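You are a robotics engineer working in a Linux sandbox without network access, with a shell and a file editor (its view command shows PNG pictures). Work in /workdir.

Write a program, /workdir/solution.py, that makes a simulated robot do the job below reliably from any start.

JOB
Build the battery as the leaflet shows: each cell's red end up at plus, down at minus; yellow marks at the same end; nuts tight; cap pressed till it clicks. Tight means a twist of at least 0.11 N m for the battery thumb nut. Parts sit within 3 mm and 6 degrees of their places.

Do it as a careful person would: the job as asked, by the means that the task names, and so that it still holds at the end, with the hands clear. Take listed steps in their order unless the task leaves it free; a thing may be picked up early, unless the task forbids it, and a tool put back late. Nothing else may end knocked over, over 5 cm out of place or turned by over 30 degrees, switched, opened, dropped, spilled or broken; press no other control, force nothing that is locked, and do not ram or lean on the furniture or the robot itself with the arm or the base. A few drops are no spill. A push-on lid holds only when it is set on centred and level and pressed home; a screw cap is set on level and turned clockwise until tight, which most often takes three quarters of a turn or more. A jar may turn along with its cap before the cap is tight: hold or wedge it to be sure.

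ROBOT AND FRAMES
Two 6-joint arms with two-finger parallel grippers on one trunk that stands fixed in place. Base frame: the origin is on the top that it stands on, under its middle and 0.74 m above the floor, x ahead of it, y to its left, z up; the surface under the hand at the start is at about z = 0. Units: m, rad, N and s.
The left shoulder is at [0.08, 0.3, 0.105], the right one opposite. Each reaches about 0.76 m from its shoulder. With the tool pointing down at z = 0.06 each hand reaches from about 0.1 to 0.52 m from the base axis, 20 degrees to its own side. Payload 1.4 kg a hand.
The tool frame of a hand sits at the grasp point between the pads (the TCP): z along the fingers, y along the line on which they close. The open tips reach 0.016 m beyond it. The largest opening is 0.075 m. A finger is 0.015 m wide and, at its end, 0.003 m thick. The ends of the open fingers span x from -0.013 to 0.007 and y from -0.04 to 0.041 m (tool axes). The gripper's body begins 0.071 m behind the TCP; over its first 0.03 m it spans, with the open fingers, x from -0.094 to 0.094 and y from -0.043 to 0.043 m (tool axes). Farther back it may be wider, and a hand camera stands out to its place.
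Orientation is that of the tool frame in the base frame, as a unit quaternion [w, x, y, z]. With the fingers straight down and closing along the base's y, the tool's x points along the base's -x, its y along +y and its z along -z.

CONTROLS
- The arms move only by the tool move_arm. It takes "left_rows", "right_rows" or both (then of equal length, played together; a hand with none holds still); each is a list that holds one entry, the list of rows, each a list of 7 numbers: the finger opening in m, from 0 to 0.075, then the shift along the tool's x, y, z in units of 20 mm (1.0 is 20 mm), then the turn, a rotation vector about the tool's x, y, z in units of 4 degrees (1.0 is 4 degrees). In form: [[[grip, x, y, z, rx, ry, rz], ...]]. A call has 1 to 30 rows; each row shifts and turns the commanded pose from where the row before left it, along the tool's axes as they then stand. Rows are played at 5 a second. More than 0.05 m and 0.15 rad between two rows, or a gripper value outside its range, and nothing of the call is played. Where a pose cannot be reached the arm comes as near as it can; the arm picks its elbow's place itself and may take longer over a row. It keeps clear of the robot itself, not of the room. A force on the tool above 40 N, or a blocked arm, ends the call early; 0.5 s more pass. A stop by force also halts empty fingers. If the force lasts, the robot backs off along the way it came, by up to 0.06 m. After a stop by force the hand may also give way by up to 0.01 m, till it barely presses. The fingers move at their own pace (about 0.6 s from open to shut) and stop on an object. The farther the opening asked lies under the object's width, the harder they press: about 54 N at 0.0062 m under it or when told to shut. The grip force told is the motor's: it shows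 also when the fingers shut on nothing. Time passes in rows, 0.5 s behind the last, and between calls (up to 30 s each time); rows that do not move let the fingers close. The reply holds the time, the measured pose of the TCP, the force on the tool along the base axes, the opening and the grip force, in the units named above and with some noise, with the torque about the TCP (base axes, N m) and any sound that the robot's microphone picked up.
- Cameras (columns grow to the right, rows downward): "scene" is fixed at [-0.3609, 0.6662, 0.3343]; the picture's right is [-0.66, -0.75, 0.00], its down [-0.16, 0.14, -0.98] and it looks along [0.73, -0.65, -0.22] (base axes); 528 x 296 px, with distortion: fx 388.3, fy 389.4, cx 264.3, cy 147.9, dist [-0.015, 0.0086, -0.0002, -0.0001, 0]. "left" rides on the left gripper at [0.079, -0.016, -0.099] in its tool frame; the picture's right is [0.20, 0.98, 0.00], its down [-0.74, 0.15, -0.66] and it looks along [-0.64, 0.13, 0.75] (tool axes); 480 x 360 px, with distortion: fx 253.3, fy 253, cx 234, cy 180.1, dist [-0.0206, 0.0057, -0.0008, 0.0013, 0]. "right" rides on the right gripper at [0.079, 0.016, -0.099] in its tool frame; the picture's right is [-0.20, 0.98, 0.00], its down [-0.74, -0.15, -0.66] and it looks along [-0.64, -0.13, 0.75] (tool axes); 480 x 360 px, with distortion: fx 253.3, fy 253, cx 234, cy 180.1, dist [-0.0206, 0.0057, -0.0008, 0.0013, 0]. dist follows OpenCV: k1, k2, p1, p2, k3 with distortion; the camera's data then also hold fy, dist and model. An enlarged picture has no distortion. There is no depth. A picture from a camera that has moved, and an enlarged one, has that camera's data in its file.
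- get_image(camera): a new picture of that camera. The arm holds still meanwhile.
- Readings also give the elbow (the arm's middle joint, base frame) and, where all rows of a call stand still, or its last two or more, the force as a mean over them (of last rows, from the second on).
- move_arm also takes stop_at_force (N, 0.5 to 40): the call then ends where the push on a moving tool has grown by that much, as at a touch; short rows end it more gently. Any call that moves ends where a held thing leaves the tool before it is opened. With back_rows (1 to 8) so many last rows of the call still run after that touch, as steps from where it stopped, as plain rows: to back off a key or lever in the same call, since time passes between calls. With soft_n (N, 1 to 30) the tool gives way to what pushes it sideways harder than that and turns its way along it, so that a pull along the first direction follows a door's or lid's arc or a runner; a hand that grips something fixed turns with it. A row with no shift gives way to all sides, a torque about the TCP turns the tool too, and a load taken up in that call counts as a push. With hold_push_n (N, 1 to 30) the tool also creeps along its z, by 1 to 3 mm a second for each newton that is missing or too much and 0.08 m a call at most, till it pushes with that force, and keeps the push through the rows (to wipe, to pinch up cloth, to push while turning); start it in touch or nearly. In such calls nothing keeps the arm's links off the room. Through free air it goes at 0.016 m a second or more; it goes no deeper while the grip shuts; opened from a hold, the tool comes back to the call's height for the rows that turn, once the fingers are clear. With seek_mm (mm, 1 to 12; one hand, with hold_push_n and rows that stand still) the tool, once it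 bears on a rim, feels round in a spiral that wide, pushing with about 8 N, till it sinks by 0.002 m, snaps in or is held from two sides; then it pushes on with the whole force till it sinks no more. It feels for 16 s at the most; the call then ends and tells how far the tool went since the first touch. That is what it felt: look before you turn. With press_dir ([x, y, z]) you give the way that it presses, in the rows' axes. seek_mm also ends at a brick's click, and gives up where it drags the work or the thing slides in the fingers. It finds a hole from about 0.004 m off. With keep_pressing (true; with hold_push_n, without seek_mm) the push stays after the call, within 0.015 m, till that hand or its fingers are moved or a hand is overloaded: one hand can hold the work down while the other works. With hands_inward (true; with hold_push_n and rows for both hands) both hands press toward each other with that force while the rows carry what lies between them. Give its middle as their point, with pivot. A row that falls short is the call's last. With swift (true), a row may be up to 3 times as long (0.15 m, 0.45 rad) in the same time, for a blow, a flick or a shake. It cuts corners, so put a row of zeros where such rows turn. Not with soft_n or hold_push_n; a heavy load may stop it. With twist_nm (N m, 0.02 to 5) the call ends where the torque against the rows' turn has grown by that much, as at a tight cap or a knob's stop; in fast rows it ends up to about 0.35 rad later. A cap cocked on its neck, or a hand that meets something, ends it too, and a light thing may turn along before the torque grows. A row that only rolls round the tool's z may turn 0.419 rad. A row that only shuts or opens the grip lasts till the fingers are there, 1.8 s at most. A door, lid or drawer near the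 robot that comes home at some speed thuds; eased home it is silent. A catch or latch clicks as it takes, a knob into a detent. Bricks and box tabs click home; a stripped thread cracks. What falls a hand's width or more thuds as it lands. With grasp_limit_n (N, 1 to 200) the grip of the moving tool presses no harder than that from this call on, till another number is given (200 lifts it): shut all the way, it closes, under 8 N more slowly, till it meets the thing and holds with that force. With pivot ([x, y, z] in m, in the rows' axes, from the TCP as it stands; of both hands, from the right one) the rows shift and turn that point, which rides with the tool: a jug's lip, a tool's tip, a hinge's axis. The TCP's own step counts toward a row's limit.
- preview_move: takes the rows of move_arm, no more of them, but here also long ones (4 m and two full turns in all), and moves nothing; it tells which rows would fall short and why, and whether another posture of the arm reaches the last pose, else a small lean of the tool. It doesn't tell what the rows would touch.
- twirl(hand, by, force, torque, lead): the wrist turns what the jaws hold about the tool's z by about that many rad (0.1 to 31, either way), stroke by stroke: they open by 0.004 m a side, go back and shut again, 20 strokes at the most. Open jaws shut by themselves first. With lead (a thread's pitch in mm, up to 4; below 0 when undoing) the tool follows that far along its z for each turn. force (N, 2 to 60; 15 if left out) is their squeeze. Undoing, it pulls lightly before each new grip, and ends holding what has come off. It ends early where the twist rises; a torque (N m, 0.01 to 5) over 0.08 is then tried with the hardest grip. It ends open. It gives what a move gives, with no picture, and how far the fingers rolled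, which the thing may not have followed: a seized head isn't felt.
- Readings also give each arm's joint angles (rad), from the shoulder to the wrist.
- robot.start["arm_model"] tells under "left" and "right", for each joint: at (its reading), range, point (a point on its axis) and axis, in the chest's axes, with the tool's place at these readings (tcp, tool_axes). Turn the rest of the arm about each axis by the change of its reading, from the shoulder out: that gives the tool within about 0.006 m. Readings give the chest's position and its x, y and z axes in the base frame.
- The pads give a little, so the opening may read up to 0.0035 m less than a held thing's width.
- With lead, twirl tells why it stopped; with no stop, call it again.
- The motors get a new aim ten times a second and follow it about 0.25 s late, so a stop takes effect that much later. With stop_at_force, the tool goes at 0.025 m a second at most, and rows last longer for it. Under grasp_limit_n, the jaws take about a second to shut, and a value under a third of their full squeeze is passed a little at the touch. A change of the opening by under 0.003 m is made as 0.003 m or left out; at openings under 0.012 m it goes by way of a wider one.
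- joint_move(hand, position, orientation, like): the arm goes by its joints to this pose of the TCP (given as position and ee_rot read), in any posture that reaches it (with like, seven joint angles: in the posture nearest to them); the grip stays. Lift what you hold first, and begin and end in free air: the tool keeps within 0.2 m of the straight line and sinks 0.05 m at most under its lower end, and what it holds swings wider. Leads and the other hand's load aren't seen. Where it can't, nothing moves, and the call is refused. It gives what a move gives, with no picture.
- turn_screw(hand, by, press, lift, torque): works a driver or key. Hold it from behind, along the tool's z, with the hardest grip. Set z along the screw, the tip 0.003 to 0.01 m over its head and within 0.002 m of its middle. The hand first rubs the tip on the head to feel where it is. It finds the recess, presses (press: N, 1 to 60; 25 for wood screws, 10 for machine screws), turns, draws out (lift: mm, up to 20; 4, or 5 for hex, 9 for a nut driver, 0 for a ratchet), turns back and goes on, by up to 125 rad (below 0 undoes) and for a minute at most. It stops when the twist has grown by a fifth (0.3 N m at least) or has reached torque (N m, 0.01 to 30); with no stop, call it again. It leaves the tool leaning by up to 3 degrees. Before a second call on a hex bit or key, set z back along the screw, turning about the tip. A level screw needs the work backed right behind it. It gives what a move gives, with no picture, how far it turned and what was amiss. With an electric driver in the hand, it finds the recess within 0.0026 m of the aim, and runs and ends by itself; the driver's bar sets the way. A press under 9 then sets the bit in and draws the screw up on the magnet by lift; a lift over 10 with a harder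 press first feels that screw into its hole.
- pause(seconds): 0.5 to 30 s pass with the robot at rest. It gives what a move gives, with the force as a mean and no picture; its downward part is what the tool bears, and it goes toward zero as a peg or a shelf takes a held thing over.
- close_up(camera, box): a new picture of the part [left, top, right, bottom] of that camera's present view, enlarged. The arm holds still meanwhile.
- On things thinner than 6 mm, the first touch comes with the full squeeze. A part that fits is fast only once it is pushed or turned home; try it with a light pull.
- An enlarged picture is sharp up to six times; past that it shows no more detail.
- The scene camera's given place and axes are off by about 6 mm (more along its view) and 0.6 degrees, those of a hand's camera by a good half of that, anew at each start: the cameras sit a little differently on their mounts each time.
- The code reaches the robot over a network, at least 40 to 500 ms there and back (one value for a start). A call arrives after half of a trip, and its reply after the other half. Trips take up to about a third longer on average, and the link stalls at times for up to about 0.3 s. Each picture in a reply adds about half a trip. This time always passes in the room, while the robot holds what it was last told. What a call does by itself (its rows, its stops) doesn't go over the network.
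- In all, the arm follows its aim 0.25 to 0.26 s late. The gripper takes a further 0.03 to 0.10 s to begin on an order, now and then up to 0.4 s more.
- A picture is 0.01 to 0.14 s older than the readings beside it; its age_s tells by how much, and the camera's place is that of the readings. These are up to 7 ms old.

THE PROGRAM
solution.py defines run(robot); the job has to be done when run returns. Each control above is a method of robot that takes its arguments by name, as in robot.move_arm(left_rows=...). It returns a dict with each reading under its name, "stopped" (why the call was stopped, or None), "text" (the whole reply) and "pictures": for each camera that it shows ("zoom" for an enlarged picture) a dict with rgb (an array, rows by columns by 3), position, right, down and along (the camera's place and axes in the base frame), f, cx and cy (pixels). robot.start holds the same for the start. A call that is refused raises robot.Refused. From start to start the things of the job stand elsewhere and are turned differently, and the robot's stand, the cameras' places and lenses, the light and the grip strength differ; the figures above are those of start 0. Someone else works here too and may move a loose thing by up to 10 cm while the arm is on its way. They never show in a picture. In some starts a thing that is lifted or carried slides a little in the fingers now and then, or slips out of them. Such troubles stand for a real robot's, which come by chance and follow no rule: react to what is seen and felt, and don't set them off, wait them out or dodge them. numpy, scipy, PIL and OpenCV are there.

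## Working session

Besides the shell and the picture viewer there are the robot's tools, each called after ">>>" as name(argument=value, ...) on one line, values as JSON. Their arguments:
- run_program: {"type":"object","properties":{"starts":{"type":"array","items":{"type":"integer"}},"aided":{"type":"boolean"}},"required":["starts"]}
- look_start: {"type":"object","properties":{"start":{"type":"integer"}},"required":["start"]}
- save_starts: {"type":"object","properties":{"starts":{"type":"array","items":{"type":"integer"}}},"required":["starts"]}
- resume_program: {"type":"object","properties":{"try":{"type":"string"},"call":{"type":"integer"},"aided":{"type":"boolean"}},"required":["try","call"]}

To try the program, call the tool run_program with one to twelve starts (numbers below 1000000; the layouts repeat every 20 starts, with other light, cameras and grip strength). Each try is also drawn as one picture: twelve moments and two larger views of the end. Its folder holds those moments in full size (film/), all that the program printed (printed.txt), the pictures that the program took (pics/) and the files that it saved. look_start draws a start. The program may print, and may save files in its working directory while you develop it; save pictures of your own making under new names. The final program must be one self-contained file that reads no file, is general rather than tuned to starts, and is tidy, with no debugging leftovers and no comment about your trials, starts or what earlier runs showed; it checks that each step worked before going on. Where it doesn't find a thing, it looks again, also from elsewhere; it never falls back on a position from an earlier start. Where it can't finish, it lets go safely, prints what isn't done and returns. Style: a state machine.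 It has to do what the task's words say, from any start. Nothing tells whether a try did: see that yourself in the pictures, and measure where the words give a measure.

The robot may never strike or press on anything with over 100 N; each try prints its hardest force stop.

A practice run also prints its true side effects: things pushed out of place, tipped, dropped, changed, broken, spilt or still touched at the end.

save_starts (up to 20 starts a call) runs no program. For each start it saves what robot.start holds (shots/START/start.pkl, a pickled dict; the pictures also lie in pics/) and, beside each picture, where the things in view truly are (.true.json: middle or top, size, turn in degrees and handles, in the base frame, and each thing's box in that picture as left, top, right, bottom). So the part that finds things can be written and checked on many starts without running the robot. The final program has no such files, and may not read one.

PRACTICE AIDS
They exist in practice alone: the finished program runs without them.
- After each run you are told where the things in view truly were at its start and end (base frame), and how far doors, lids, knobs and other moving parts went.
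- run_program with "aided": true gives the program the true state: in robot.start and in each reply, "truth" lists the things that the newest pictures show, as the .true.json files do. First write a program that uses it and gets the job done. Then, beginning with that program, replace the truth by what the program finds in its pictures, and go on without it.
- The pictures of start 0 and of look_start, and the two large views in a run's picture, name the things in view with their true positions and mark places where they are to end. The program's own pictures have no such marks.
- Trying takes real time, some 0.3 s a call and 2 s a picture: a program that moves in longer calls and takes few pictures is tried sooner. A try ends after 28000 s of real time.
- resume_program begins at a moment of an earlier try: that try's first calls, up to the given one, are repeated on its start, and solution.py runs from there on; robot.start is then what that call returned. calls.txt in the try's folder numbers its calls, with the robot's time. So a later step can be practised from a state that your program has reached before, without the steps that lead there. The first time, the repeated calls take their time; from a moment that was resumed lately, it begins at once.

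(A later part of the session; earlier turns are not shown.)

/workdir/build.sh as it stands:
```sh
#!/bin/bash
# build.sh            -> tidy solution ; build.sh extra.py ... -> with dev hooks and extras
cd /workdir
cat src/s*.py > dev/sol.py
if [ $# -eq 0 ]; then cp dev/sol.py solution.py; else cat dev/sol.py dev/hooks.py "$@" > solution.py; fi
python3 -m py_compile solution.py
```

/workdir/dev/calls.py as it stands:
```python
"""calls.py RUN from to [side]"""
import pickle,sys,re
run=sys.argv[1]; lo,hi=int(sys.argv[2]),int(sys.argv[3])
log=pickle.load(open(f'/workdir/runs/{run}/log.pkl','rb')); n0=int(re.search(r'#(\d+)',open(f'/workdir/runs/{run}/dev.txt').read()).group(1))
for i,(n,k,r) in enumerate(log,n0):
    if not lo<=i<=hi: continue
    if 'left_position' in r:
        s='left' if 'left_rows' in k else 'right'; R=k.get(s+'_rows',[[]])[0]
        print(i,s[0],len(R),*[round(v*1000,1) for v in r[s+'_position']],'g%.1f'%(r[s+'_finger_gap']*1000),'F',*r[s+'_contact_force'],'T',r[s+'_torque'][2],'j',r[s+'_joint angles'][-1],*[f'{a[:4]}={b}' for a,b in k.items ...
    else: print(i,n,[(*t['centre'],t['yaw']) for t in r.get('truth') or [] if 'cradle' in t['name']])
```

View /workdir/runs/061_start28/film.png

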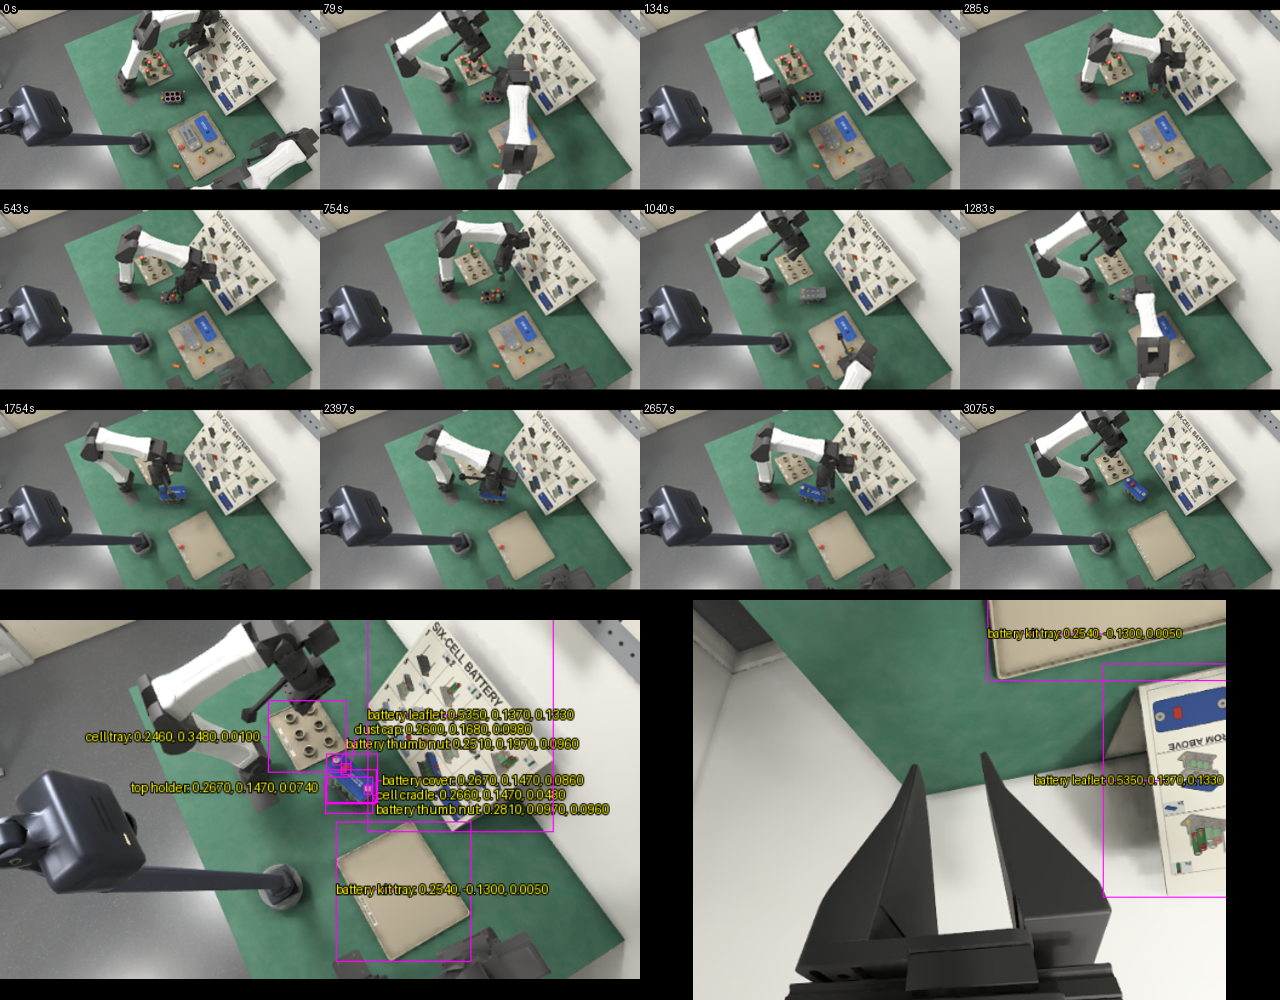

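```bash
cd /workdir; python3 dev/calls.py 061_start28 494 1885 | grep close_up | awk '{print $1,$NF}' | tr -d ')]' | awk '{if($2!=p){printf "%s:%s ",$1,$2}; p=$2} END{print ""}'; grep -A6 "no way was found" runs/061_start28/dev.txt | cut -c1-900; grep -m1 stock runs/048_start28/dev.txt -A1 | cut -c1-700
```

```text
497:155.0 1036:154.0 1038:155.0 1152:156.0 1261:152.0 1358:151.0 1425:150.0 1457:149.0 1461:148.0 1465:147.0 1490:146.0 1498:145.0 1522:144.0 1556:143.0 1587:142.0 1589:141.0 1591:140.0 1595:139.0 1599:138.0 1610:137.0 1617:136.0 1627:135.0 1643:134.0 1690:133.0 1712:132.0 1740:131.0 1756:130.0 1764:129.0 1772:128.0 1776:127.0 1778:124.0 1788:122.0 1819:117.0 1821:108.0 1828:107.0 
  !! Setback: no way was found to bring the dust cap to its place.
recover #1826 t2990 r2472 
choose_part #1826 t2990 r2472 dust cap
   stock cradle(270,151,46)0.73 tray(262,-128,5)0.00 tray(247,349,10)0.00 holder(270,150,72)0.86 cover(270,150,84)0.71 block(263,171,86)0.79 bar(262,134,79)0.72 nut(254,199,96)0.87 nut(287,101,94)0.68 cell(266,123,36)0.87 cell(274,179,37)0.87 cell(258,147,37)0.80 cell(290,131,36)0.81 cell(251,171,37)0.77 cell(282,155,37)0.70 bar(286,142,80)0.71 cap(168,-102,9)0.98 lacking []
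take #1829 t3011 r2480 
   plan dust cap l2(17,-10) l1(26,17)
   #1832 refit cap 1.00 n51 [0.9, 0.7, -0.1] [-2.2, 0.0, -0.3] 
take_stock #73 t142 r101 
   stock cradle(252,137,48)0.73 tray(262,-128,5)0.00 tray(247,349,10)0.00 holder(230,-77,12)0.86 cover(320,-75,10)0.71 block(282,-172,13)0.79 bar(227,-193,9)0.72 cap(170,-99,11)0.90 nut(359,-170,11)0.87 nut(313,-208,10)0.68 cell(226,348,39)0.87 cell(280,432,40)0.87 cell(286,291,39)0.80 cell(286,349,39)0.81 cell(203,392,39)0.77 cell(196,307,39)0.70 bar(110,-164,5)0.71 lacking []
```

```bash
cd /workdir; ./build.sh /dev/null; tail -5 solution.py | cut -c1-100; grep -c RESUME= solution.py
```

```text
    say('   #%d hold %s %.2f n%d'%(REC[0].n,arm.held.kind.name.split()[-1],f.support,f.count),r1(f.s
    view=VIEW[0]; REC[0].views.append((REC[0].n,arm.held.kind.name,view.tool.copy(),view.pose.copy()
wrap(Eyes,'measure_hold',after=_hold)
VIEW=[None]
wrap(Eyes,'shoot',after=lambda v,*a,**k: VIEW.__setitem__(0,v))
1
```

>>> run_program(starts=[100,106,109,111,112,113,114,115,117,118,119,103], aided=true)

```text
start 100: the program ran to its end; ended at 2535 s after 1525 calls; force stops 0; side effects: none; picture: runs/062_start100/film.png
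truly, at the start (base frame, m): cell cradle middle [0.316, 0.117, 0.048], turned -63.0 degrees; round cell middle [0.218, 0.432, 0.039], turned 145.0 degrees; round cell middle [0.281, 0.441, 0.039], turned -111.0 degrees; round cell middle [0.256, 0.359, 0.039], turned -85.0 degrees; round cell middle [0.316, 0.364, 0.039], turned -85.0 degrees; round cell middle [0.275, 0.324, 0.039], turned 21.0 degrees; round cell middle [0.369, 0.241, 0.035], turned -107.0 degrees; link bar middle [0.122, -0.119, 0.005], turned -138.0 degrees; link bar middle [0.183, -0.02, 0.005], turned -99.0 degrees; top holder middle [0.272, -0.08, 0.011], turned -90.0 degrees; terminal block middle [0.322, -0.178, 0.015], turned -90.0 degrees; battery cover middle [0.362, -0.08, 0.009], turned -90.0 degrees; battery thumb nut middle [0.38, -0.178, 0.01], turned -90.0 degrees; battery thumb nut middle [0.38, -0.226, 0.01], turned -90.0 degrees; dust cap middle [0.216, -0.063, 0.011], turned 70.0 degrees; cell tray middle [0.278, 0.361, 0.01], turned -85.0 degrees
truly, at the end (base frame, m): cell cradle middle [0.31, 0.124, 0.048], turned -105.0 degrees; round cell middle [0.292, 0.103, 0.039], turned -161.0 degrees; round cell middle [0.305, 0.151, 0.039], turned -131.0 degrees; round cell middle [0.329, 0.145, 0.039], turned -46.0 degrees; round cell middle [0.299, 0.127, 0.039], turned -96.0 degrees; round cell middle [0.322, 0.121, 0.039], turned -158.0 degrees; top holder middle [0.311, 0.124, 0.074], turned -105.0 degrees; battery cover middle [0.311, 0.124, 0.086], turned -105.0 degrees; battery thumb nut middle [0.297, 0.074, 0.096], turned -36.0 degrees; battery thumb nut middle [0.324, 0.174, 0.096], turned 174.0 degrees; dust cap middle [0.305, 0.102, 0.098], turned 75.0 degrees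; cell tray middle [0.278, 0.361, 0.01], turned -85.0 degrees; battery kit tray middle [0.304, -0.13, 0.005], turned -90.0 degrees; battery leaflet middle [0.563, 0.082, 0.133], turned -84.0 degrees
The battery is built.
2 setbacks

start 106: the program ran to its end; ended at 2792 s after 1690 calls; force stops 0; side effects: none; picture: runs/062_start106/film.png
truly, at the start (base frame, m): cell cradle middle [0.262, 0.163, 0.048], turned 28.0 degrees; round cell middle [0.247, 0.463, 0.039], turned 172.0 degrees; round cell middle [0.339, 0.477, 0.04], turned -79.0 degrees; round cell middle [0.272, 0.395, 0.039], turned -90.0 degrees; round cell middle [0.332, 0.395, 0.039], turned -90.0 degrees; round cell middle [0.272, 0.338, 0.039], turned -90.0 degrees; round cell middle [0.332, 0.338, 0.039], turned -90.0 degrees; link bar middle [0.138, -0.088, 0.005], turned -4.0 degrees; link bar middle [0.278, -0.165, 0.009], turned 140.0 degrees; top holder middle [0.272, -0.03, 0.011], turned -90.0 degrees; terminal block middle [0.208, 0.017, 0.015], turned 174.0 degrees; battery cover middle [0.362, -0.03, 0.009], turned -90.0 degrees; battery thumb nut middle [0.399, -0.118, 0.01], turned -127.0 degrees; battery thumb nut middle [0.401, -0.177, 0.01], turned -52.0 degrees; dust cap middle [0.339, -0.156, 0.011], turned -102.0 degrees; cell tray middle [0.294, 0.395, 0.01], turned -90.0 degrees
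truly, at the end (base frame, m): cell cradle middle [0.271, 0.19, 0.048], turned -27.0 degrees; round cell middle [0.299, 0.19, 0.039], turned 37.0 degrees; round cell middle [0.287, 0.167, 0.039], turned 170.0 degrees; round cell middle [0.243, 0.191, 0.039], turned 166.0 degrees; top holder middle [0.271, 0.189, 0.074], turned -27.0 degrees; battery cover middle [0.271, 0.189, 0.086], turned -27.0 degrees; battery thumb nut middle [0.317, 0.166, 0.096], turned 107.0 degrees; battery thumb nut middle [0.225, 0.214, 0.097], turned 47.0 degrees; dust cap middle [0.29, 0.179, 0.098], turned 152.0 degrees; cell tray middle [0.292, 0.398, 0.01], turned -89.0 degrees; battery kit tray middle [0.304, -0.08, 0.005], turned -90.0 degrees
The battery is built.
1 setbacks

start 109: the program ran to its end; ended at 3635 s after 2236 calls; force stops 0; side effects: none; picture: runs/062_start109/film.png
truly, at the start (base frame, m): cell cradle middle [0.336, 0.059, 0.048], turned 131.0 degrees; round cell middle [0.235, 0.323, 0.039], turned 120.0 degrees; round cell middle [0.411, 0.426, 0.011], turned 90.0 degrees; round cell middle [0.272, 0.295, 0.039], turned -90.0 degrees; round cell middle [0.332, 0.295, 0.039], turned -90.0 degrees; round cell middle [0.301, 0.216, 0.039], turned -41.0 degrees; link bar middle [0.126, -0.194, 0.005], turned 13.0 degrees; link bar middle [0.376, -0.24, 0.009], turned 3.0 degrees; top holder middle [0.256, -0.138, 0.011], turned -89.0 degrees; terminal block middle [0.308, -0.235, 0.015], turned -89.0 degrees; battery cover middle [0.346, -0.136, 0.009], turned -89.0 degrees; battery thumb nut middle [0.29, -0.282, 0.01], turned 160.0 degrees; battery thumb nut middle [0.19, -0.128, 0.01], turned -171.0 degrees; dust cap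 middle [0.379, -0.293, 0.011], turned -151.0 degrees; cell tray middle [0.294, 0.295, 0.01], turned -90.0 degrees; battery kit tray middle [0.289, -0.187, 0.005], turned -89.0 degrees
truly, at the end (base frame, m): cell cradle middle [0.317, 0.096, 0.048], turned 114.0 degrees; round cell middle [0.318, 0.124, 0.039], turned 10.0 degrees; round cell middle [0.328, 0.101, 0.039], turned 77.0 degrees; round cell middle [0.316, 0.068, 0.039], turned 69.0 degrees; round cell middle [0.295, 0.113, 0.039], turned 144.0 degrees; round cell middle [0.305, 0.091, 0.039], turned -52.0 degrees; top holder middle [0.317, 0.096, 0.074], turned 114.0 degrees; battery cover middle [0.316, 0.096, 0.086], turned 114.0 degrees; battery thumb nut middle [0.338, 0.049, 0.096], turned 110.0 degrees; battery thumb nut middle [0.295, 0.144, 0.096], turned 129.0 degrees; dust cap middle [0.307, 0.116, 0.098], turned 114.0 degrees; cell tray middle [0.294, 0.295, 0.01], turned -90.0 degrees; battery kit tray middle [0.289, -0.187, 0.005], turned -89.0 degrees; battery leaflet middle [0.572, 0.087, 0.133], turned -93.0 degrees
The battery is built.
1 setbacks

start 111: the program ran to its end; ended at 2500 s after 1681 calls; force stops 0; side effects: none; picture: runs/062_start111/film.png
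truly, at the start (base frame, m): cell cradle middle [0.271, 0.119, 0.048], turned 78.0 degrees; round cell middle [0.266, 0.418, 0.039], turned -87.0 degrees; round cell middle [0.326, 0.421, 0.039], turned -87.0 degrees; round cell middle [0.247, 0.325, 0.039], turned 51.0 degrees; round cell middle [0.329, 0.364, 0.039], turned -87.0 degrees; round cell middle [0.242, 0.283, 0.039], turned 31.0 degrees; round cell middle [0.353, 0.284, 0.039], turned -170.0 degrees; link bar middle [0.22, -0.316, 0.005], turned 123.0 degrees; link bar middle [0.268, -0.198, 0.009], turned -90.0 degrees; terminal block middle [0.322, -0.178, 0.015], turned -90.0 degrees; battery cover middle [0.362, -0.08, 0.009], turned -90.0 degrees; battery thumb nut middle [0.371, -0.167, 0.01], turned 1.0 degrees; battery thumb nut middle [0.38, -0.226, 0.01], turned -90.0 degrees; dust cap middle [0.426, -0.235, 0.007], turned -5.0 degrees; cell tray middle [0.291, 0.362, 0.01], turned -87.0 degrees; battery kit tray middle [0.304, -0.13, 0.005], turned -90.0 degrees
truly, at the end (base frame, m): cell cradle middle [0.262, 0.124, 0.048], turned 67.0 degrees; round cell middle [0.283, 0.142, 0.039], turned -21.0 degrees; round cell middle [0.264, 0.095, 0.039], turned -22.0 degrees; round cell middle [0.273, 0.119, 0.039], turned -4.0 degrees; battery cover middle [0.263, 0.124, 0.086], turned 68.0 degrees; battery thumb nut middle [0.282, 0.172, 0.096], turned -172.0 degrees; dust cap middle [0.27, 0.144, 0.098], turned -112.0 degrees; cell tray middle [0.29, 0.362, 0.01], turned -87.0 degrees; battery kit tray middle [0.304, -0.13, 0.005], turned -90.0 degrees; battery leaflet middle [0.565, 0.124, 0.133], turned -93.0 degrees
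The battery is built.
0 setbacks

start 112: the program ran to its end; ended at 3363 s after 1922 calls; force stops 0; side effects: none; picture: runs/062_start112/film.png
truly, at the start (base frame, m): cell cradle middle [0.332, 0.101, 0.048], turned -177.0 degrees; round cell middle [0.235, 0.415, 0.039], turned -9.0 degrees; round cell middle [0.323, 0.409, 0.039], turned -85.0 degrees; round cell middle [0.268, 0.347, 0.039], turned -85.0 degrees; round cell middle [0.306, 0.366, 0.039], turned -117.0 degrees; round cell middle [0.273, 0.29, 0.039], turned -86.0 degrees; round cell middle [0.332, 0.295, 0.039], turned -86.0 degrees; link bar middle [0.217, -0.298, 0.005], turned 149.0 degrees; link bar middle [0.309, -0.23, 0.009], turned 5.0 degrees; top holder middle [0.272, -0.08, 0.011], turned -90.0 degrees; terminal block middle [0.298, -0.182, 0.015], turned 6.0 degrees; battery cover middle [0.362, -0.08, 0.009], turned -90.0 degrees; battery thumb nut middle [0.425, -0.152, 0.006], turned 72.0 degrees; battery thumb nut middle [0.335, -0.165, 0.01], turned -4.0 degrees; dust cap middle [0.262, -0.243, 0.011], turned -10.0 degrees; cell tray middle [0.29, 0.349, 0.01], turned -86.0 degrees
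truly, at the end (base frame, m): cell cradle middle [0.337, 0.121, 0.048], turned 142.0 degrees; round cell middle [0.31, 0.127, 0.039], turned 55.0 degrees; round cell middle [0.349, 0.096, 0.039], turned 84.0 degrees; round cell middle [0.365, 0.115, 0.039], turned -73.0 degrees; round cell middle [0.33, 0.111, 0.039], turned -81.0 degrees; top holder middle [0.337, 0.12, 0.074], turned 142.0 degrees; battery cover middle [0.337, 0.12, 0.086], turned 142.0 degrees; battery thumb nut middle [0.378, 0.088, 0.096], turned 160.0 degrees; battery thumb nut middle [0.297, 0.153, 0.096], turned 127.0 degrees; dust cap middle [0.32, 0.134, 0.098], turned -39.0 degrees; cell tray middle [0.29, 0.349, 0.01], turned -86.0 degrees; battery kit tray middle [0.304, -0.129, 0.005], turned -90.0 degrees; battery leaflet middle [0.545, 0.101, 0.133], turned -85.0 degrees
The battery is built.
1 setbacks

start 113: the simulator could not run this start; take another

start 114: the simulator could not run this start; take another

start 115: the simulator could not run this start; take another

start 117: the simulator could not run this start; take another

start 118: the program ran to its end; ended at 192 s after 85 calls; force stops 0; side effects: none; picture: runs/062_start118/film.png
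truly, at the start (base frame, m): cell cradle middle [0.32, -0.192, 0.048], turned 20.0 degrees; round cell middle [0.075, -0.065, 0.035], turned 117.0 degrees; round cell middle [0.162, 0.024, 0.039], turned -45.0 degrees; round cell middle [0.136, -0.055, 0.039], turned -116.0 degrees; round cell middle [0.203, -0.016, 0.039], turned -45.0 degrees; round cell middle [0.201, -0.099, 0.039], turned -45.0 degrees; round cell middle [0.245, -0.087, 0.039], turned 150.0 degrees; link bar middle [0.392, -0.575, 0.005], turned -94.0 degrees; link bar middle [0.398, -0.298, 0.005], turned -139.0 degrees; top holder middle [0.461, -0.359, 0.011], turned -45.0 degrees; terminal block middle [0.621, -0.417, 0.015], turned 48.0 degrees; battery cover middle [0.525, -0.296, 0.009], turned -45.0 degrees; battery thumb nut middle [0.564, -0.407, 0.01], turned -155.0 degrees; battery thumb nut middle [0.641, -0.386, 0.01], turned -45.0 degrees; dust cap middle [0.438, -0.418, 0.011], turned -156.0 degrees; cell tray middle [0.176, -0.043, 0.01], turned -45.0 degrees
truly, at the end (base frame, m): cell cradle middle [0.32, -0.192, 0.048], turned 20.0 degrees; round cell middle [0.075, -0.065, 0.035], turned 117.0 degrees; round cell middle [0.162, 0.024, 0.039], turned -45.0 degrees; round cell middle [0.136, -0.055, 0.039], turned -116.0 degrees; round cell middle [0.203, -0.016, 0.039], turned -45.0 degrees; round cell middle [0.201, -0.099, 0.039], turned -45.0 degrees; round cell middle [0.245, -0.087, 0.039], turned 150.0 degrees; link bar middle [0.392, -0.575, 0.005], turned -94.0 degrees; link bar middle [0.398, -0.298, 0.005], turned -139.0 degrees; top holder middle [0.461, -0.359, 0.011], turned -45.0 degrees; terminal block middle [0.621, -0.417, 0.015], turned 48.0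 degrees; battery cover middle [0.525, -0.296, 0.009], turned -45.0 degrees; battery thumb nut middle [0.564, -0.407, 0.01], turned -155.0 degrees; battery thumb nut middle [0.641, -0.386, 0.01], turned -45.0 degrees; dust cap middle [0.438, -0.418, 0.011], turned -156.0 degrees; cell tray middle [0.176, -0.043, 0.01], turned -45.0 degrees
ABORT Setback: the left camera has seen too little of the cradle.
5 setbacks

start 119: the simulator could not run this start; take another

start 103: the program ran to its end; ended at 1536 s after 988 calls; force stops 0; side effects: pack cover is still touched; picture: runs/062_start103/film.png
truly, at the start (base frame, m): cell cradle middle [0.303, 0.11, 0.048], turned -113.0 degrees; round cell middle [0.272, 0.403, 0.039], turned -90.0 degrees; round cell middle [0.332, 0.403, 0.039], turned -90.0 degrees; round cell middle [0.246, 0.343, 0.039], turned -111.0 degrees; round cell middle [0.298, 0.335, 0.039], turned 65.0 degrees; round cell middle [0.272, 0.288, 0.039], turned -90.0 degrees; round cell middle [0.332, 0.288, 0.039], turned -90.0 degrees; link bar middle [0.142, -0.207, 0.005], turned -82.0 degrees; link bar middle [0.287, -0.227, 0.009], turned -128.0 degrees; top holder middle [0.263, -0.07, 0.011], turned -91.0 degrees; terminal block middle [0.362, -0.193, 0.015], turned -123.0 degrees; battery cover middle [0.353, -0.072, 0.009], turned -91.0 degrees; battery thumb nut middle [0.413, -0.171, 0.006], turned -76.0 degrees; battery thumb nut middle [0.206, -0.088, 0.01], turned 120.0 degrees; dust cap middle [0.342, -0.237, 0.011], turned 118.0 degrees; cell tray middle [0.294, 0.345, 0.01], turned -90.0 degrees
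truly, at the end (base frame, m): cell cradle middle [0.303, 0.11, 0.048], turned -113.0 degrees; round cell middle [0.282, 0.092, 0.039], turned -35.0 degrees; round cell middle [0.325, 0.128, 0.039], turned -52.0 degrees; round cell middle [0.315, 0.105, 0.039], turned -77.0 degrees; link bar middle [0.319, 0.116, 0.082], turned -113.0 degrees; top holder middle [0.303, 0.11, 0.074], turned -113.0 degrees; terminal block middle [0.295, 0.09, 0.087], turned 67.0 degrees; battery cover middle [0.303, 0.11, 0.096], turned 66.0 degrees; battery thumb nut middle [0.413, -0.171, 0.006], turned -76.0 degrees; battery thumb nut middle [0.206, -0.088, 0.01], turned 120.0 degrees; dust cap middle [0.342, -0.237, 0.011], turned 118.0 degrees; battery kit tray middle [0.294, -0.121, 0.005], turned -91.0 degrees; cell tray middle [0.294, 0.344, 0.01], turned -90.0 degrees; battery leaflet middle [0.574, 0.101, 0.133], turned -88.0 degrees
ABORT Setback: the cover did not go in.
5 setbacks
```

```bash
cd /workdir; ls runs | grep 062; for s in 100 106 109 111 112 118 103; do echo == $s; tail -1 runs/062_start$s/dev.txt; grep '!!' runs/062_start$s/dev.txt | cut -c1-150; done; free -g; df -h /workdir | tail -1
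```

```text
062_start100
062_start103
062_start106
062_start109
062_start111
062_start112
062_start113
062_start114
062_start115
062_start117
062_start118
062_start119
== 100
end #1525 r2864
  !! Setback: the thumb nut is no longer where it was.
  !! Setback: no way was found to bring the dust cap to its place.
  !! The battery is built.
== 106
end #1690 r3088
  !! Setback: the cover is no longer where it was.
  !! The battery is built.
== 109
end #2236 r3299
  !! Setback: the cell is no longer where it was.
  !! The battery is built.
== 111
end #1681 r2745
  !! The battery is built.
== 112
end #1922 r3536
  !! Setback: no way was found to bring the link bar to its place.
  !! The battery is built.
== 118
end #85 r818
  !! Setback: the left camera has seen too little of the cradle.
  !! Setback: the left camera has seen too little of the cradle.
  !! Setback: the left camera has seen too little of the cradle.
  !! Setback: the left camera has seen too little of the cradle.
  !! Setback: the left camera has seen too little of the cradle.
== 103
end #988 r1806
  !! Setback: the cover did not go in.
  !! Setback: the cover did not go in.
  !! Setback: the cover did not go in.
  !! Setback: the cover did not go in.
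  !! Setback: the cover did not go in.
               total        used        free      shared  buff/cache   available
Mem:               3           0           3           0           0           3
Swap:              0           0           0
/dev/vda        252G  9.1G   73G  12% /
```

```bash
cd /workdir; grep -A60 "choose_part.*cover" runs/062_start103/dev.txt | cut -c1-200 | head -90; cat runs/062_start118/dev.txt | cut -c1-200 | head -40
```

```text
choose_part #773 t1165 r1481 cover
take #773 t1165 r1481 
   plan cover r0(35,-7) r0(13,8) l0(13,8) l1(30,11)
   #777 refit cover 0.82 n204 [0.4, -1.1, 0.4] [-0.2, -0.0, -0.3] 
   #787 hold cover 0.78 n175 [-0.5, 0.0, 0.0] [-0.0, 0.4, 0.0] 
carry #787 t1187 r1494 
   plan cover r0(13,8) l0(13,8) l1(30,11)
   #790 hold cover 0.81 n175 [-0.0, -0.0, 0.1] [0.0, 0.2, 0.1] 
   sink left 0.3 F 2.6
take #800 t1208 r1510 
   plan cover l0(13,8) l1(30,11)
   #804 refit cover 0.83 n204 [-0.2, -0.8, -0.1] [0.1, 0.2, -0.1] 
   #813 hold cover 0.80 n175 [-0.3, -0.4, -0.1] [0.0, -0.0, -0.2] 
carry #813 t1229 r1523 
   plan cover l1(30,11)
   #816 hold cover 0.77 n175 [-0.4, -0.5, -0.0] [-0.2, 0.1, -0.2] 
   #817 refit cradle 0.73 n252 [-1.0, 0.4, -0.0] [0.0, -0.1, -0.8] wide
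insert #818 t1238 r1531 
   spiral False 10 [0.4, 0.3, -0.1, 2.5]
   sink left 9.8 F 5.4
  !! Setback: the cover did not go in.
recover #844 t1284 r1577 
carry #846 t1288 r1580 
   plan cover l0(30,11)
   #849 hold cover 0.78 n174 [-0.4, -0.6, -0.1] [-0.3, 0.0, -0.2] 
   #850 refit cradle 0.68 n231 [0.1, -0.3, -0.0] [0.0, -0.1, 0.1] wide
insert #851 t1294 r1587 
   spiral False 10 [0.8, 0.5, 0.3, 2.1]
   sink left 10.1 F 1.8
  !! Setback: the cover did not go in.
recover #872 t1336 r1631 
carry #874 t1339 r1634 
   plan cover l0(30,11)
   #877 hold cover 0.80 n174 [-0.4, -0.6, -0.1] [-0.3, -0.1, -0.2] 
   #878 refit cradle 0.73 n233 [-0.2, -0.7, -0.1] [-0.0, -0.0, 0.2] wide
insert #879 t1345 r1640 
   spiral False 10 [1.4, 0.8, 0.4, 0.6]
   sink left 10.2 F 4.4
  !! Setback: the cover did not go in.
recover #901 t1388 r1685 
carry #903 t1391 r1689 
   plan cover l0(16,13) l0(16,13) l0(30,11)
   #906 hold cover 0.80 n176 [-0.3, -0.4, 0.1] [-0.3, -0.3, -0.3] 
   sink left -0.1 F 3.5
take #916 t1412 r1705 
   plan cover l0(16,13) l0(30,11)
   #919 refit cover 0.83 n204 [-0.1, 0.1, -0.2] [-0.2, 0.1, -0.0] 
   #929 hold cover 0.79 n174 [0.2, 0.3, 0.2] [-0.3, 0.0, 0.1] 
carry #929 t1427 r1716 
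   plan cover l0(30,11)
   #932 hold cover 0.79 n173 [0.2, 0.2, -0.0] [-0.3, 0.3, 0.2] 
   #933 refit cradle 0.71 n248 [1.1, 1.4, -0.1] [-0.0, -0.0, 0.0] wide
insert #934 t1438 r1725 
   spiral False 10 [4.8, -0.4, -0.4, 0.5]
   sink left 15.2 F 3.1
  !! Setback: the cover did not go in.
recover #957 t1481 r1763 
carry #959 t1484 r1766 
   plan cover l0(30,11)
   #962 hold cover 0.78 n173 [0.3, 0.2, -0.0] [-0.2, 0.4, 0.1] 
   #963 refit cradle 0.68 n245 [-0.9, -1.2, -0.0] [-0.0, -0.0, -0.3] wide
survey #0 t0 r0 
calibrate #16 t30 r29 
  !! Setback: the left camera has seen too little of the cradle.
recover #17 t34 r31 
survey #17 t34 r31 
calibrate #33 t62 r76 
  !! Setback: the left camera has seen too little of the cradle.
recover #34 t66 r78 
survey #34 t66 r78 
calibrate #50 t95 r119 
  !! Setback: the left camera has seen too little of the cradle.
recover #51 t99 r121 
survey #51 t99 r121 
calibrate #67 t130 r170 
  !! Setback: the left camera has seen too little of the cradle.
recover #68 t133 r765 
survey #68 t133 r765 
calibrate #84 t188 r816 
  !! Setback: the left camera has seen too little of the cradle.
end #85 r818
```

```bash
cd /workdir; for s in 113 114 115 117 119; do echo == $s; ls runs/062_start$s | tr '\n' ' '; tail -2 runs/062_start$s/dev.txt | cut -c1-150; grep '!!' runs/062_start$s/dev.txt | cut -c1-150; done; dmesg 2>/dev/null | tail -5; du -sh runs/062_start100/*; cat src/s3_vision.py
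```

```text
== 113
ck dev.txt pics printed.txt solution.py calibrate #15 t18 r26 
take_stock #71 t123 r164 
== 114
ck dev.txt pics printed.txt solution.py calibrate #16 t26 r26 
take_stock #74 t120 r156 
== 115
ck dev.txt pics printed.txt solution.py survey #0 t0 r0 
calibrate #16 t30 r43 
== 117
ck dev.txt pics printed.txt solution.py survey #0 t0 r0 
calibrate #16 t32 r42 
== 119
ck dev.txt pics printed.txt solution.py survey #0 t0 r0 
calibrate #16 t31 r44 
36K	runs/062_start100/calls.txt
24M	runs/062_start100/ck
28K	runs/062_start100/dev.txt
2.6M	runs/062_start100/film
1.3M	runs/062_start100/film.png
157M	runs/062_start100/log.pkl
64M	runs/062_start100/pics
4.0K	runs/062_start100/printed.txt
128K	runs/062_start100/solution.py
664K	runs/062_start100/views.pkl
# ---------------------------------------------------------------------------------------------
# Pictures: colours, what hides what, and fitting shapes to edges

def colour_features(rgb):
    """Two measures of hue that shade leaves alone, and the brightness."""
    logs = np.log(np.asarray(rgb, np.float32) + 8)
    return np.stack([logs[..., 0] - logs[..., 1], logs[..., 1] - logs[..., 2], logs.mean(-1)], -1)


PALETTE = colour_features(list(COLOURS.values()))
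TABLE, BEIGE = COLOUR_INDEX['table'], COLOUR_INDEX['beige']


def likeness(features, colour):
    """How well colour features suit colours of the palette, from 0 to 1."""
    model = PALETTE[colour]
    strength, hue = length(model[..., :2]), unit(model[..., :2] + 1e-4)
    off = features - model
    along = (off[..., :2] * hue).sum(-1) / (0.08 + 0.33 * strength)
    across = (off[..., 0] * hue[..., 1] - off[..., 1] * hue[..., 0]) / (0.07 + 0.09 * strength)
    bright = off[..., 2] / (0.5 + 0.3 * strength)
    return np.exp(-(along ** 2 + across ** 2 + bright ** 2) / 2)


def cast(eye, points, bodies):
    """Follows rays from the eye through points.

    Bodies are (pose, solids) pairs.  Gives for each ray the share of the way to its point at
    which it first hits, the colour there, and the number of the body and of its solid.
    """
    rays = points - eye
    first = np.full(len(rays), np.inf)
    colour, owner = np.full(len(rays), TABLE), np.full((len(rays), 2), -1)
    for number, (pose, solids) in enumerate(bodies):
        origin, local = apply(inverse(pose), eye), rays @ pose[:3, :3]
        centres = np.array([solid.centre for solid in solids]) - origin
        misses = (centres ** 2).sum(1) - (unit(local) @ centres.T) ** 2
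        for index, solid in enumerate(solids):
            near = np.flatnonzero(misses[:, index] < solid.reach ** 2)
            if len(near):
                slopes = local[near] @ solid.normals.T + 1e-12
                shares = (solid.offsets - solid.normals @ origin) / slopes
                enter = np.where(slopes < 0, shares, -np.inf).max(1)
                leave = np.where(slopes > 0, shares, np.inf).min(1)
                hit = (0 < enter) & (enter < leave) & (enter < first[near])
                near = near[hit]
                first[near], colour[near], owner[near] = enter[hit], solid.colour, (number, index)
    return first, colour, owner


class View:
    """A hand camera's picture, with the state of its arm."""

    def __init__(self, arm, picture):
        self.arm, self.joints, self.slack, self.read_pose = arm, arm.joints, arm.slack, arm.read_pose
        self.hand = hand_hulls(arm.gap)
        self.focal, self.centre = picture['f'], np.array([picture['cx'], picture['cy']])
        self.size = np.array(picture['rgb'].shape[1::-1])
        self.rgb = cv2.GaussianBlur(picture['rgb'].astype(np.float32), (0, 0), 0.7)
        self.features = colour_features(self.rgb)
        self.features -= self.colour_cast()
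        self.maps = {}
        self.settle()
        self.free = self.mask([(self.tool, self.hand)])

    def colour_cast(self):
        """The camera's error of colour and brightness, judged by the table's green."""
        sample, tint = self.features[::4, ::4].reshape(-1, 3), self.arm.tint
        for _ in range(3):
            table = sample[likeness(sample - tint, TABLE) > 0.3]
            if len(table) < 0.15 * len(sample):
                return self.arm.tint
            tint = np.median(table, axis=0) - PALETTE[TABLE]
        self.arm.tint = (self.arm.tint + tint) / 2
        return tint

    def settle(self):
        """Takes the camera's pose from the arm's calibration as it now stands."""
        self.tool = self.arm.error(self.joints, self.slack) @ self.read_pose
        self.pose = self.tool @ self.arm.camera
        self.eye = self.pose[:3, 3]

    def project(self, points):
        """Pixels and depths of points."""
        local = (points - self.eye) @ self.pose[:3, :3]
        depth = np.maximum(local[..., 2], 1e-3)
        return self.focal * local[..., :2] / depth[..., None] + self.centre, depth

    def ray(self, pixel):
        return self.pose[:3, :3] @ np.r_[(pixel - self.centre) / self.focal, 1]

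    def within(self, pixels, margin=0):
        return np.all((pixels >= margin) & (pixels <= self.size - 1 - margin), axis=-1)

    def mask(self, bodies):
        """Picture that is 0 where the bodies show and 1 elsewhere."""
        columns, rows = np.meshgrid(*(np.arange(1.5, size, 4) for size in self.size))
        local = np.c_[(np.c_[columns.ravel(), rows.ravel()] - self.centre) / self.focal, np.ones(rows.size)]
        clear = cast(self.eye, apply(self.pose, local), bodies)[2][:, 0] < 0
        clear = cv2.erode(clear.reshape(rows.shape).astype(np.uint8), None)
        return cv2.resize(clear, tuple(self.size), interpolation=cv2.INTER_NEAREST)

    def look_up(self, image, points):
        """An image's values where points show, and which of the points are in free view."""
        pixels = self.project(points)[0]
        column, row = np.moveaxis(np.clip(pixels + 0.5, 0, self.size - 1).astype(int), -1, 0)
        return image[row, column], self.within(pixels) & (self.free[row, column] > 0)

    def colour_map(self, colour, grown=0):
        """Where a colour shows rather than the table or a tray, with its patches grown by some pixels."""
        if (colour, grown) not in self.maps:
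            if grown:
                image = cv2.dilate(self.colour_map(colour), None, iterations=grown)
            else:
                image = likeness(self.features, colour)
                if colour not in (TABLE, BEIGE, COLOUR_INDEX['mirror'], COLOUR_INDEX['rod']):
                    image *= np.minimum(image / (self.colour_map(TABLE) + self.colour_map(BEIGE) + 1e-3), 1)
            self.maps[colour, grown] = image
        return self.maps[colour, grown]

    def shows_table(self):
        return self.colour_map(TABLE) > 0.3

    def shows_tray(self):
        return self.colour_map(BEIGE) > 0.4

    def shows_print(self):
        """Where fine dark detail lies on a pale ground."""
        bright = np.ascontiguousarray(self.features[..., 2])
        detail = cv2.morphologyEx(bright, cv2.MORPH_BLACKHAT, np.ones((5, 5))) > 0.12
        pale = (length(self.features[..., :2]) < 0.2) & (bright > 4.75)
        detail, pale = (cv2.blur(image.astype(np.float32), (31, 31)) for image in (detail, pale))
        return (detail > 0.04) & (pale > 0.45)

    def blobs(self, colour):
        """Middles and areas of the patches of a colour, in pixels."""
        patches = ((self.colour_map(colour) > 0.25) & (self.free > 0)).astype(np.uint8)
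        _, _, stats, middles = cv2.connectedComponentsWithStats(patches)
        return [(middle, area) for middle, area in zip(middles[1:], stats[1:, 4]) if area >= 8]

    def bodies(self, things):
        return [(thing.pose, thing.kind.solids) for thing in things] + [(self.tool, self.hand)]

    def colour_score(self, kind, poses, leeway=0.3 * MM):
        """How well the colours in the picture suit a thing at each of several poses."""
        grown = min(int(leeway * self.focal / self.project(poses[0, :3, 3])[1] + 0.5), 10)
        total, weights = np.zeros(len(poses)), np.zeros(len(poses))
        for colour, points, normals, weight in kind.patches:
            places = apply(poses, points)
            facing = np.maximum((normals @ np.swapaxes(poses[:, :3, :3], 1, 2) * unit(self.eye - places)).sum(2), 0)
            values, seen = self.look_up(self.colour_map(colour, grown), places)
            weight = weight * (facing.mean(1) + 1e-9) ** -0.7
            total += weight * (facing * np.where(seen, np.minimum(2.5 * values, 1), 0.35)).mean(1)
            weights += weight * facing.mean(1)
        return total / weights

    def edges(self, things, others):
        """Where the things' edges should show: points, ways across them, colours inside and outside."""
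        rows = []
        for number, thing in enumerate(things):
            eye = apply(inverse(thing.pose), self.eye)
            for index, solid in enumerate(thing.kind.solids):
                if solid.edges:
                    points, across = solid.contour(eye)
                    rows.append(np.c_[apply(thing.pose, points), across @ thing.pose[:3, :3].T,
                                      np.tile((number, index, 0.35 * MM + 0.6 * solid.fillet), (len(points), 1))])
        rows = np.vstack(rows)
        rows = rows[self.within(self.project(rows[:, :3])[0], 4)]
        points, across, owner, offset = rows[:, :3], rows[:, 3:6], rows[:, 6:8], rows[:, 8:]
        share, colour, hit = cast(self.eye, np.r_[points - offset * across, points + offset * across],
                                  self.bodies(things + others))
        count = len(points)
        inner, outer = colour[:count], colour[count:]
        overhung = (hit[count:, 0] != owner[:, 0]) & (share[count:] < 0.98)
        keep = np.all(hit[:count] == owner, axis=1) & (inner != outer) & ~overhung
        return points[keep], across[keep], inner[keep], outer[keep]

    def find_edges(self, pixels, normals, inner, outer, windows):
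        """Distance along each normal to the edge that suits best, and how good that edge is."""
        reach = int(windows.max()) + 4
        stations = np.arange(-reach, reach + 1)
        grid = (pixels[:, None] + normals[:, None] * stations[:, None]).astype(np.float32)
        rgb, features = (cv2.remap(image, grid, None, cv2.INTER_LINEAR, borderMode=cv2.BORDER_REPLICATE)
                         for image in (self.rgb, self.features))
        slope = length(rgb[:, 2:] - rgb[:, :-2])
        before, here, after = slope[:, 1:-3], slope[:, 2:-2], slope[:, 3:-1]
        inside, outside = features[:, 1:-5], features[:, 5:-1]
        contrast = np.minimum(length((inside - outside) * (1, 1, 0.7)) / 0.35, 1)
        own, other = (likeness(inside, colour[:, None]) ** 0.3 for colour in (inner, outer))
        beyond_own, beyond_other = (likeness(outside, colour[:, None]) ** 0.3 for colour in (inner, outer))
        quality = contrast * np.clip(0.5 + own - other + beyond_other - beyond_own, 0.05, 1) * np.minimum(0.2 + own, 1)
        quality *= (here >= before) & (here > after) & (here > 4)
        offsets = stations[3:-3] + (before - after) / (2 * np.minimum(before - 2 * here + after, -1e-3))
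        best = np.argmax(quality * np.exp(-(stations[3:-3] / windows[:, None]) ** 2), axis=1)
        picked = np.arange(len(best)), best
        return np.clip(offsets[picked], -reach, reach), quality[picked]


class Fit:
    """Moves a rigid group of things till its edges lie on those in the pictures.

    The group may shift along and turn about the axes of the pivot, by about the given spreads.
    """

    def __init__(self, things, views, others, pivot, spreads, windows=(4, 2.5, 1.5, 1, 0.6)):
        self.things, self.pivot = things, pivot
        self.moved = [Thing(thing.kind, thing.pose) for thing in things]
        self.step = np.zeros(7)
        self.support = self.count = 0
        self.covariance = np.diag(spreads ** 2)
        prior = np.diag(np.r_[spreads, 0.1 * MM] ** -2.0)
        for window in windows:
            rows = np.vstack([self.measure(view, others, window * MM) for view in views])
            self.count = len(rows)
            if self.count < 8:
                self.support = 0
                return
            jacobian, (gaps, quality, noise, width) = rows[:, :7], rows[:, 7:].T
            delta = np.zeros(7)
            for scale in (0.6 * width, 0.3 * width, 0.2 * width):
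                residual = gaps - jacobian @ delta
                weights = quality / (1 + (residual / np.maximum(scale, noise)) ** 2) / noise ** 2
                information = (jacobian.T * weights) @ jacobian * min(1, 60 / self.count)
                pull = (jacobian.T * weights) @ gaps * min(1, 60 / self.count)
                delta = np.linalg.solve(information + prior, pull - prior @ self.step)
            self.step += delta
            self.support = np.mean((np.abs(gaps - jacobian @ delta) < 3 * noise) & (quality > 0.25))
            for moved, thing in zip(self.moved, things):
                moved.pose = self.motion @ thing.pose
            self.covariance = np.linalg.inv(information + prior)[:6, :6]

    @property
    def motion(self):
        return nudged(self.pivot, self.step) @ inverse(self.pivot)

    @property
    def pose(self):
        return self.moved[0].pose

    def measure(self, view, others, window):
        """One row for each edge point: its Jacobian, gap, quality, noise and window, all in metres."""
        points, across, inner, outer = view.edges(self.moved, others)
        if not len(points):
            return np.zeros((0, 11))
        pixels, depth = view.project(points)
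        sight = unit(points - view.eye)
        along = view.project(points + 1e-4 * np.cross(sight, across))[0] - pixels
        normals = unit(np.c_[along[:, 1], -along[:, 0]])
        gain = ((view.project(points + 1e-4 * across)[0] - pixels) * normals).sum(1) / 1e-4
        normals *= np.sign(gain)[:, None]
        out = unit(across - sight * (across * sight).sum(1)[:, None])
        pixel = np.abs((across * out).sum(1) / gain)
        windows = np.clip(window / pixel, 2, 40)
        offsets, quality = view.find_edges(pixels, normals, inner, outer, windows)
        out = out @ self.pivot[:3, :3]
        lever = apply(inverse(self.pivot), points) - self.step[:3]
        return np.c_[out, np.cross(lever, out), np.ones(len(out)), offsets * pixel - self.step[6], quality,
                     np.hypot(0.4 * pixel, 0.12 * MM), windows * pixel]

    def accept(self):
        for thing, moved in zip(self.things, self.moved):
            thing.pose = moved.pose


def on_level(eye, ray, level=0.0):
    return eye + ray * (level - eye[2]) / ray[2]


def guesses(view, kind, landing):
    """Likely poses of things of a kind, from the patches of their telling colours."""
    for colour, anchor, area in kind.anchors:
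        for middle, pixels in view.blobs(colour):
            ray = view.ray(middle)
            if ray[2] > -0.25:
                continue
            for rest in kind.rests:
                round_about = kind.symmetry == 0 and abs(rest[2, 2]) > 0.9
                poses = spin(np.arange(0, 360, 360 if round_about else 10) * DEG) @ rest
                anchors = apply(poses, anchor)
                place = landing(view.eye - anchors[0, 2] * EZ, ray) + anchors[0, 2] * EZ
                if not 0.15 < pixels * (view.project(place)[1] / view.focal) ** 2 / area < 3.5:
                    continue
                poses[:, :3, 3] += place - anchors
                shift = math.sqrt(area) / 6 + 1 * MM
                scores = view.colour_score(kind, poses, min(shift, 2 * MM))
                if scores.max() > 0.35:
                    yield climb(view, kind, poses[np.argsort(-scores)[:4]], shift)


def climb(view, kind, poses, shift):
    """Improves resting poses by trying others round them; gives the best score and its pose."""
    steps = np.random.default_rng(1).normal(size=(40, 3)) * (np.arange(40) > 0)[:, None]
    for scale in (1, 0.6, 0.3):
        moves = frame(steps * (shift, shift, 0) * scale, steps * (0, 0, 5 * DEG) * scale)
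        pivots = frame(apply(poses, kind.middle))[:, None]
        poses = (pivots @ moves @ inverse(pivots) @ poses[:, None]).reshape(-1, 4, 4)
        scores = view.colour_score(kind, poses, scale ** 2 * 1.5 * MM)
        poses = poses[np.argsort(-scores)[:2]]
    return scores.max(), poses[0]


def detect(view, kind, others, landing, doubt):
    """Things of a kind in a picture, the surest first."""
    found = []
    for score, pose in sorted(guesses(view, kind, landing), key=lambda guess: -guess[0]):
        if score < 0.5:
            break
        thing = Thing(kind, pose)
        spreads = spread((6, 6, 0.5), (0.7, 0.7, 8)) + doubt * np.array([0, 0, 0.15, 0.7, 0.7, 0])
        fit = Fit([thing], [view], others, frame(thing.middle), spreads)
        fit.accept()
        colours = view.colour_score(kind, thing.pose[None])[0]
        if fit.support > 0.55 and colours > 0.55 and fit.count > 25:
            found.append((fit.support * colours * (1 if lean(pose) < 0.5 else 0.9), thing))
    things = []
    for merit, thing in sorted(found, key=lambda pair: -pair[0]):
        thing.merit = merit
        if not any(thing.overlaps(other) for other in things):
            things.append(thing)
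    return things
```

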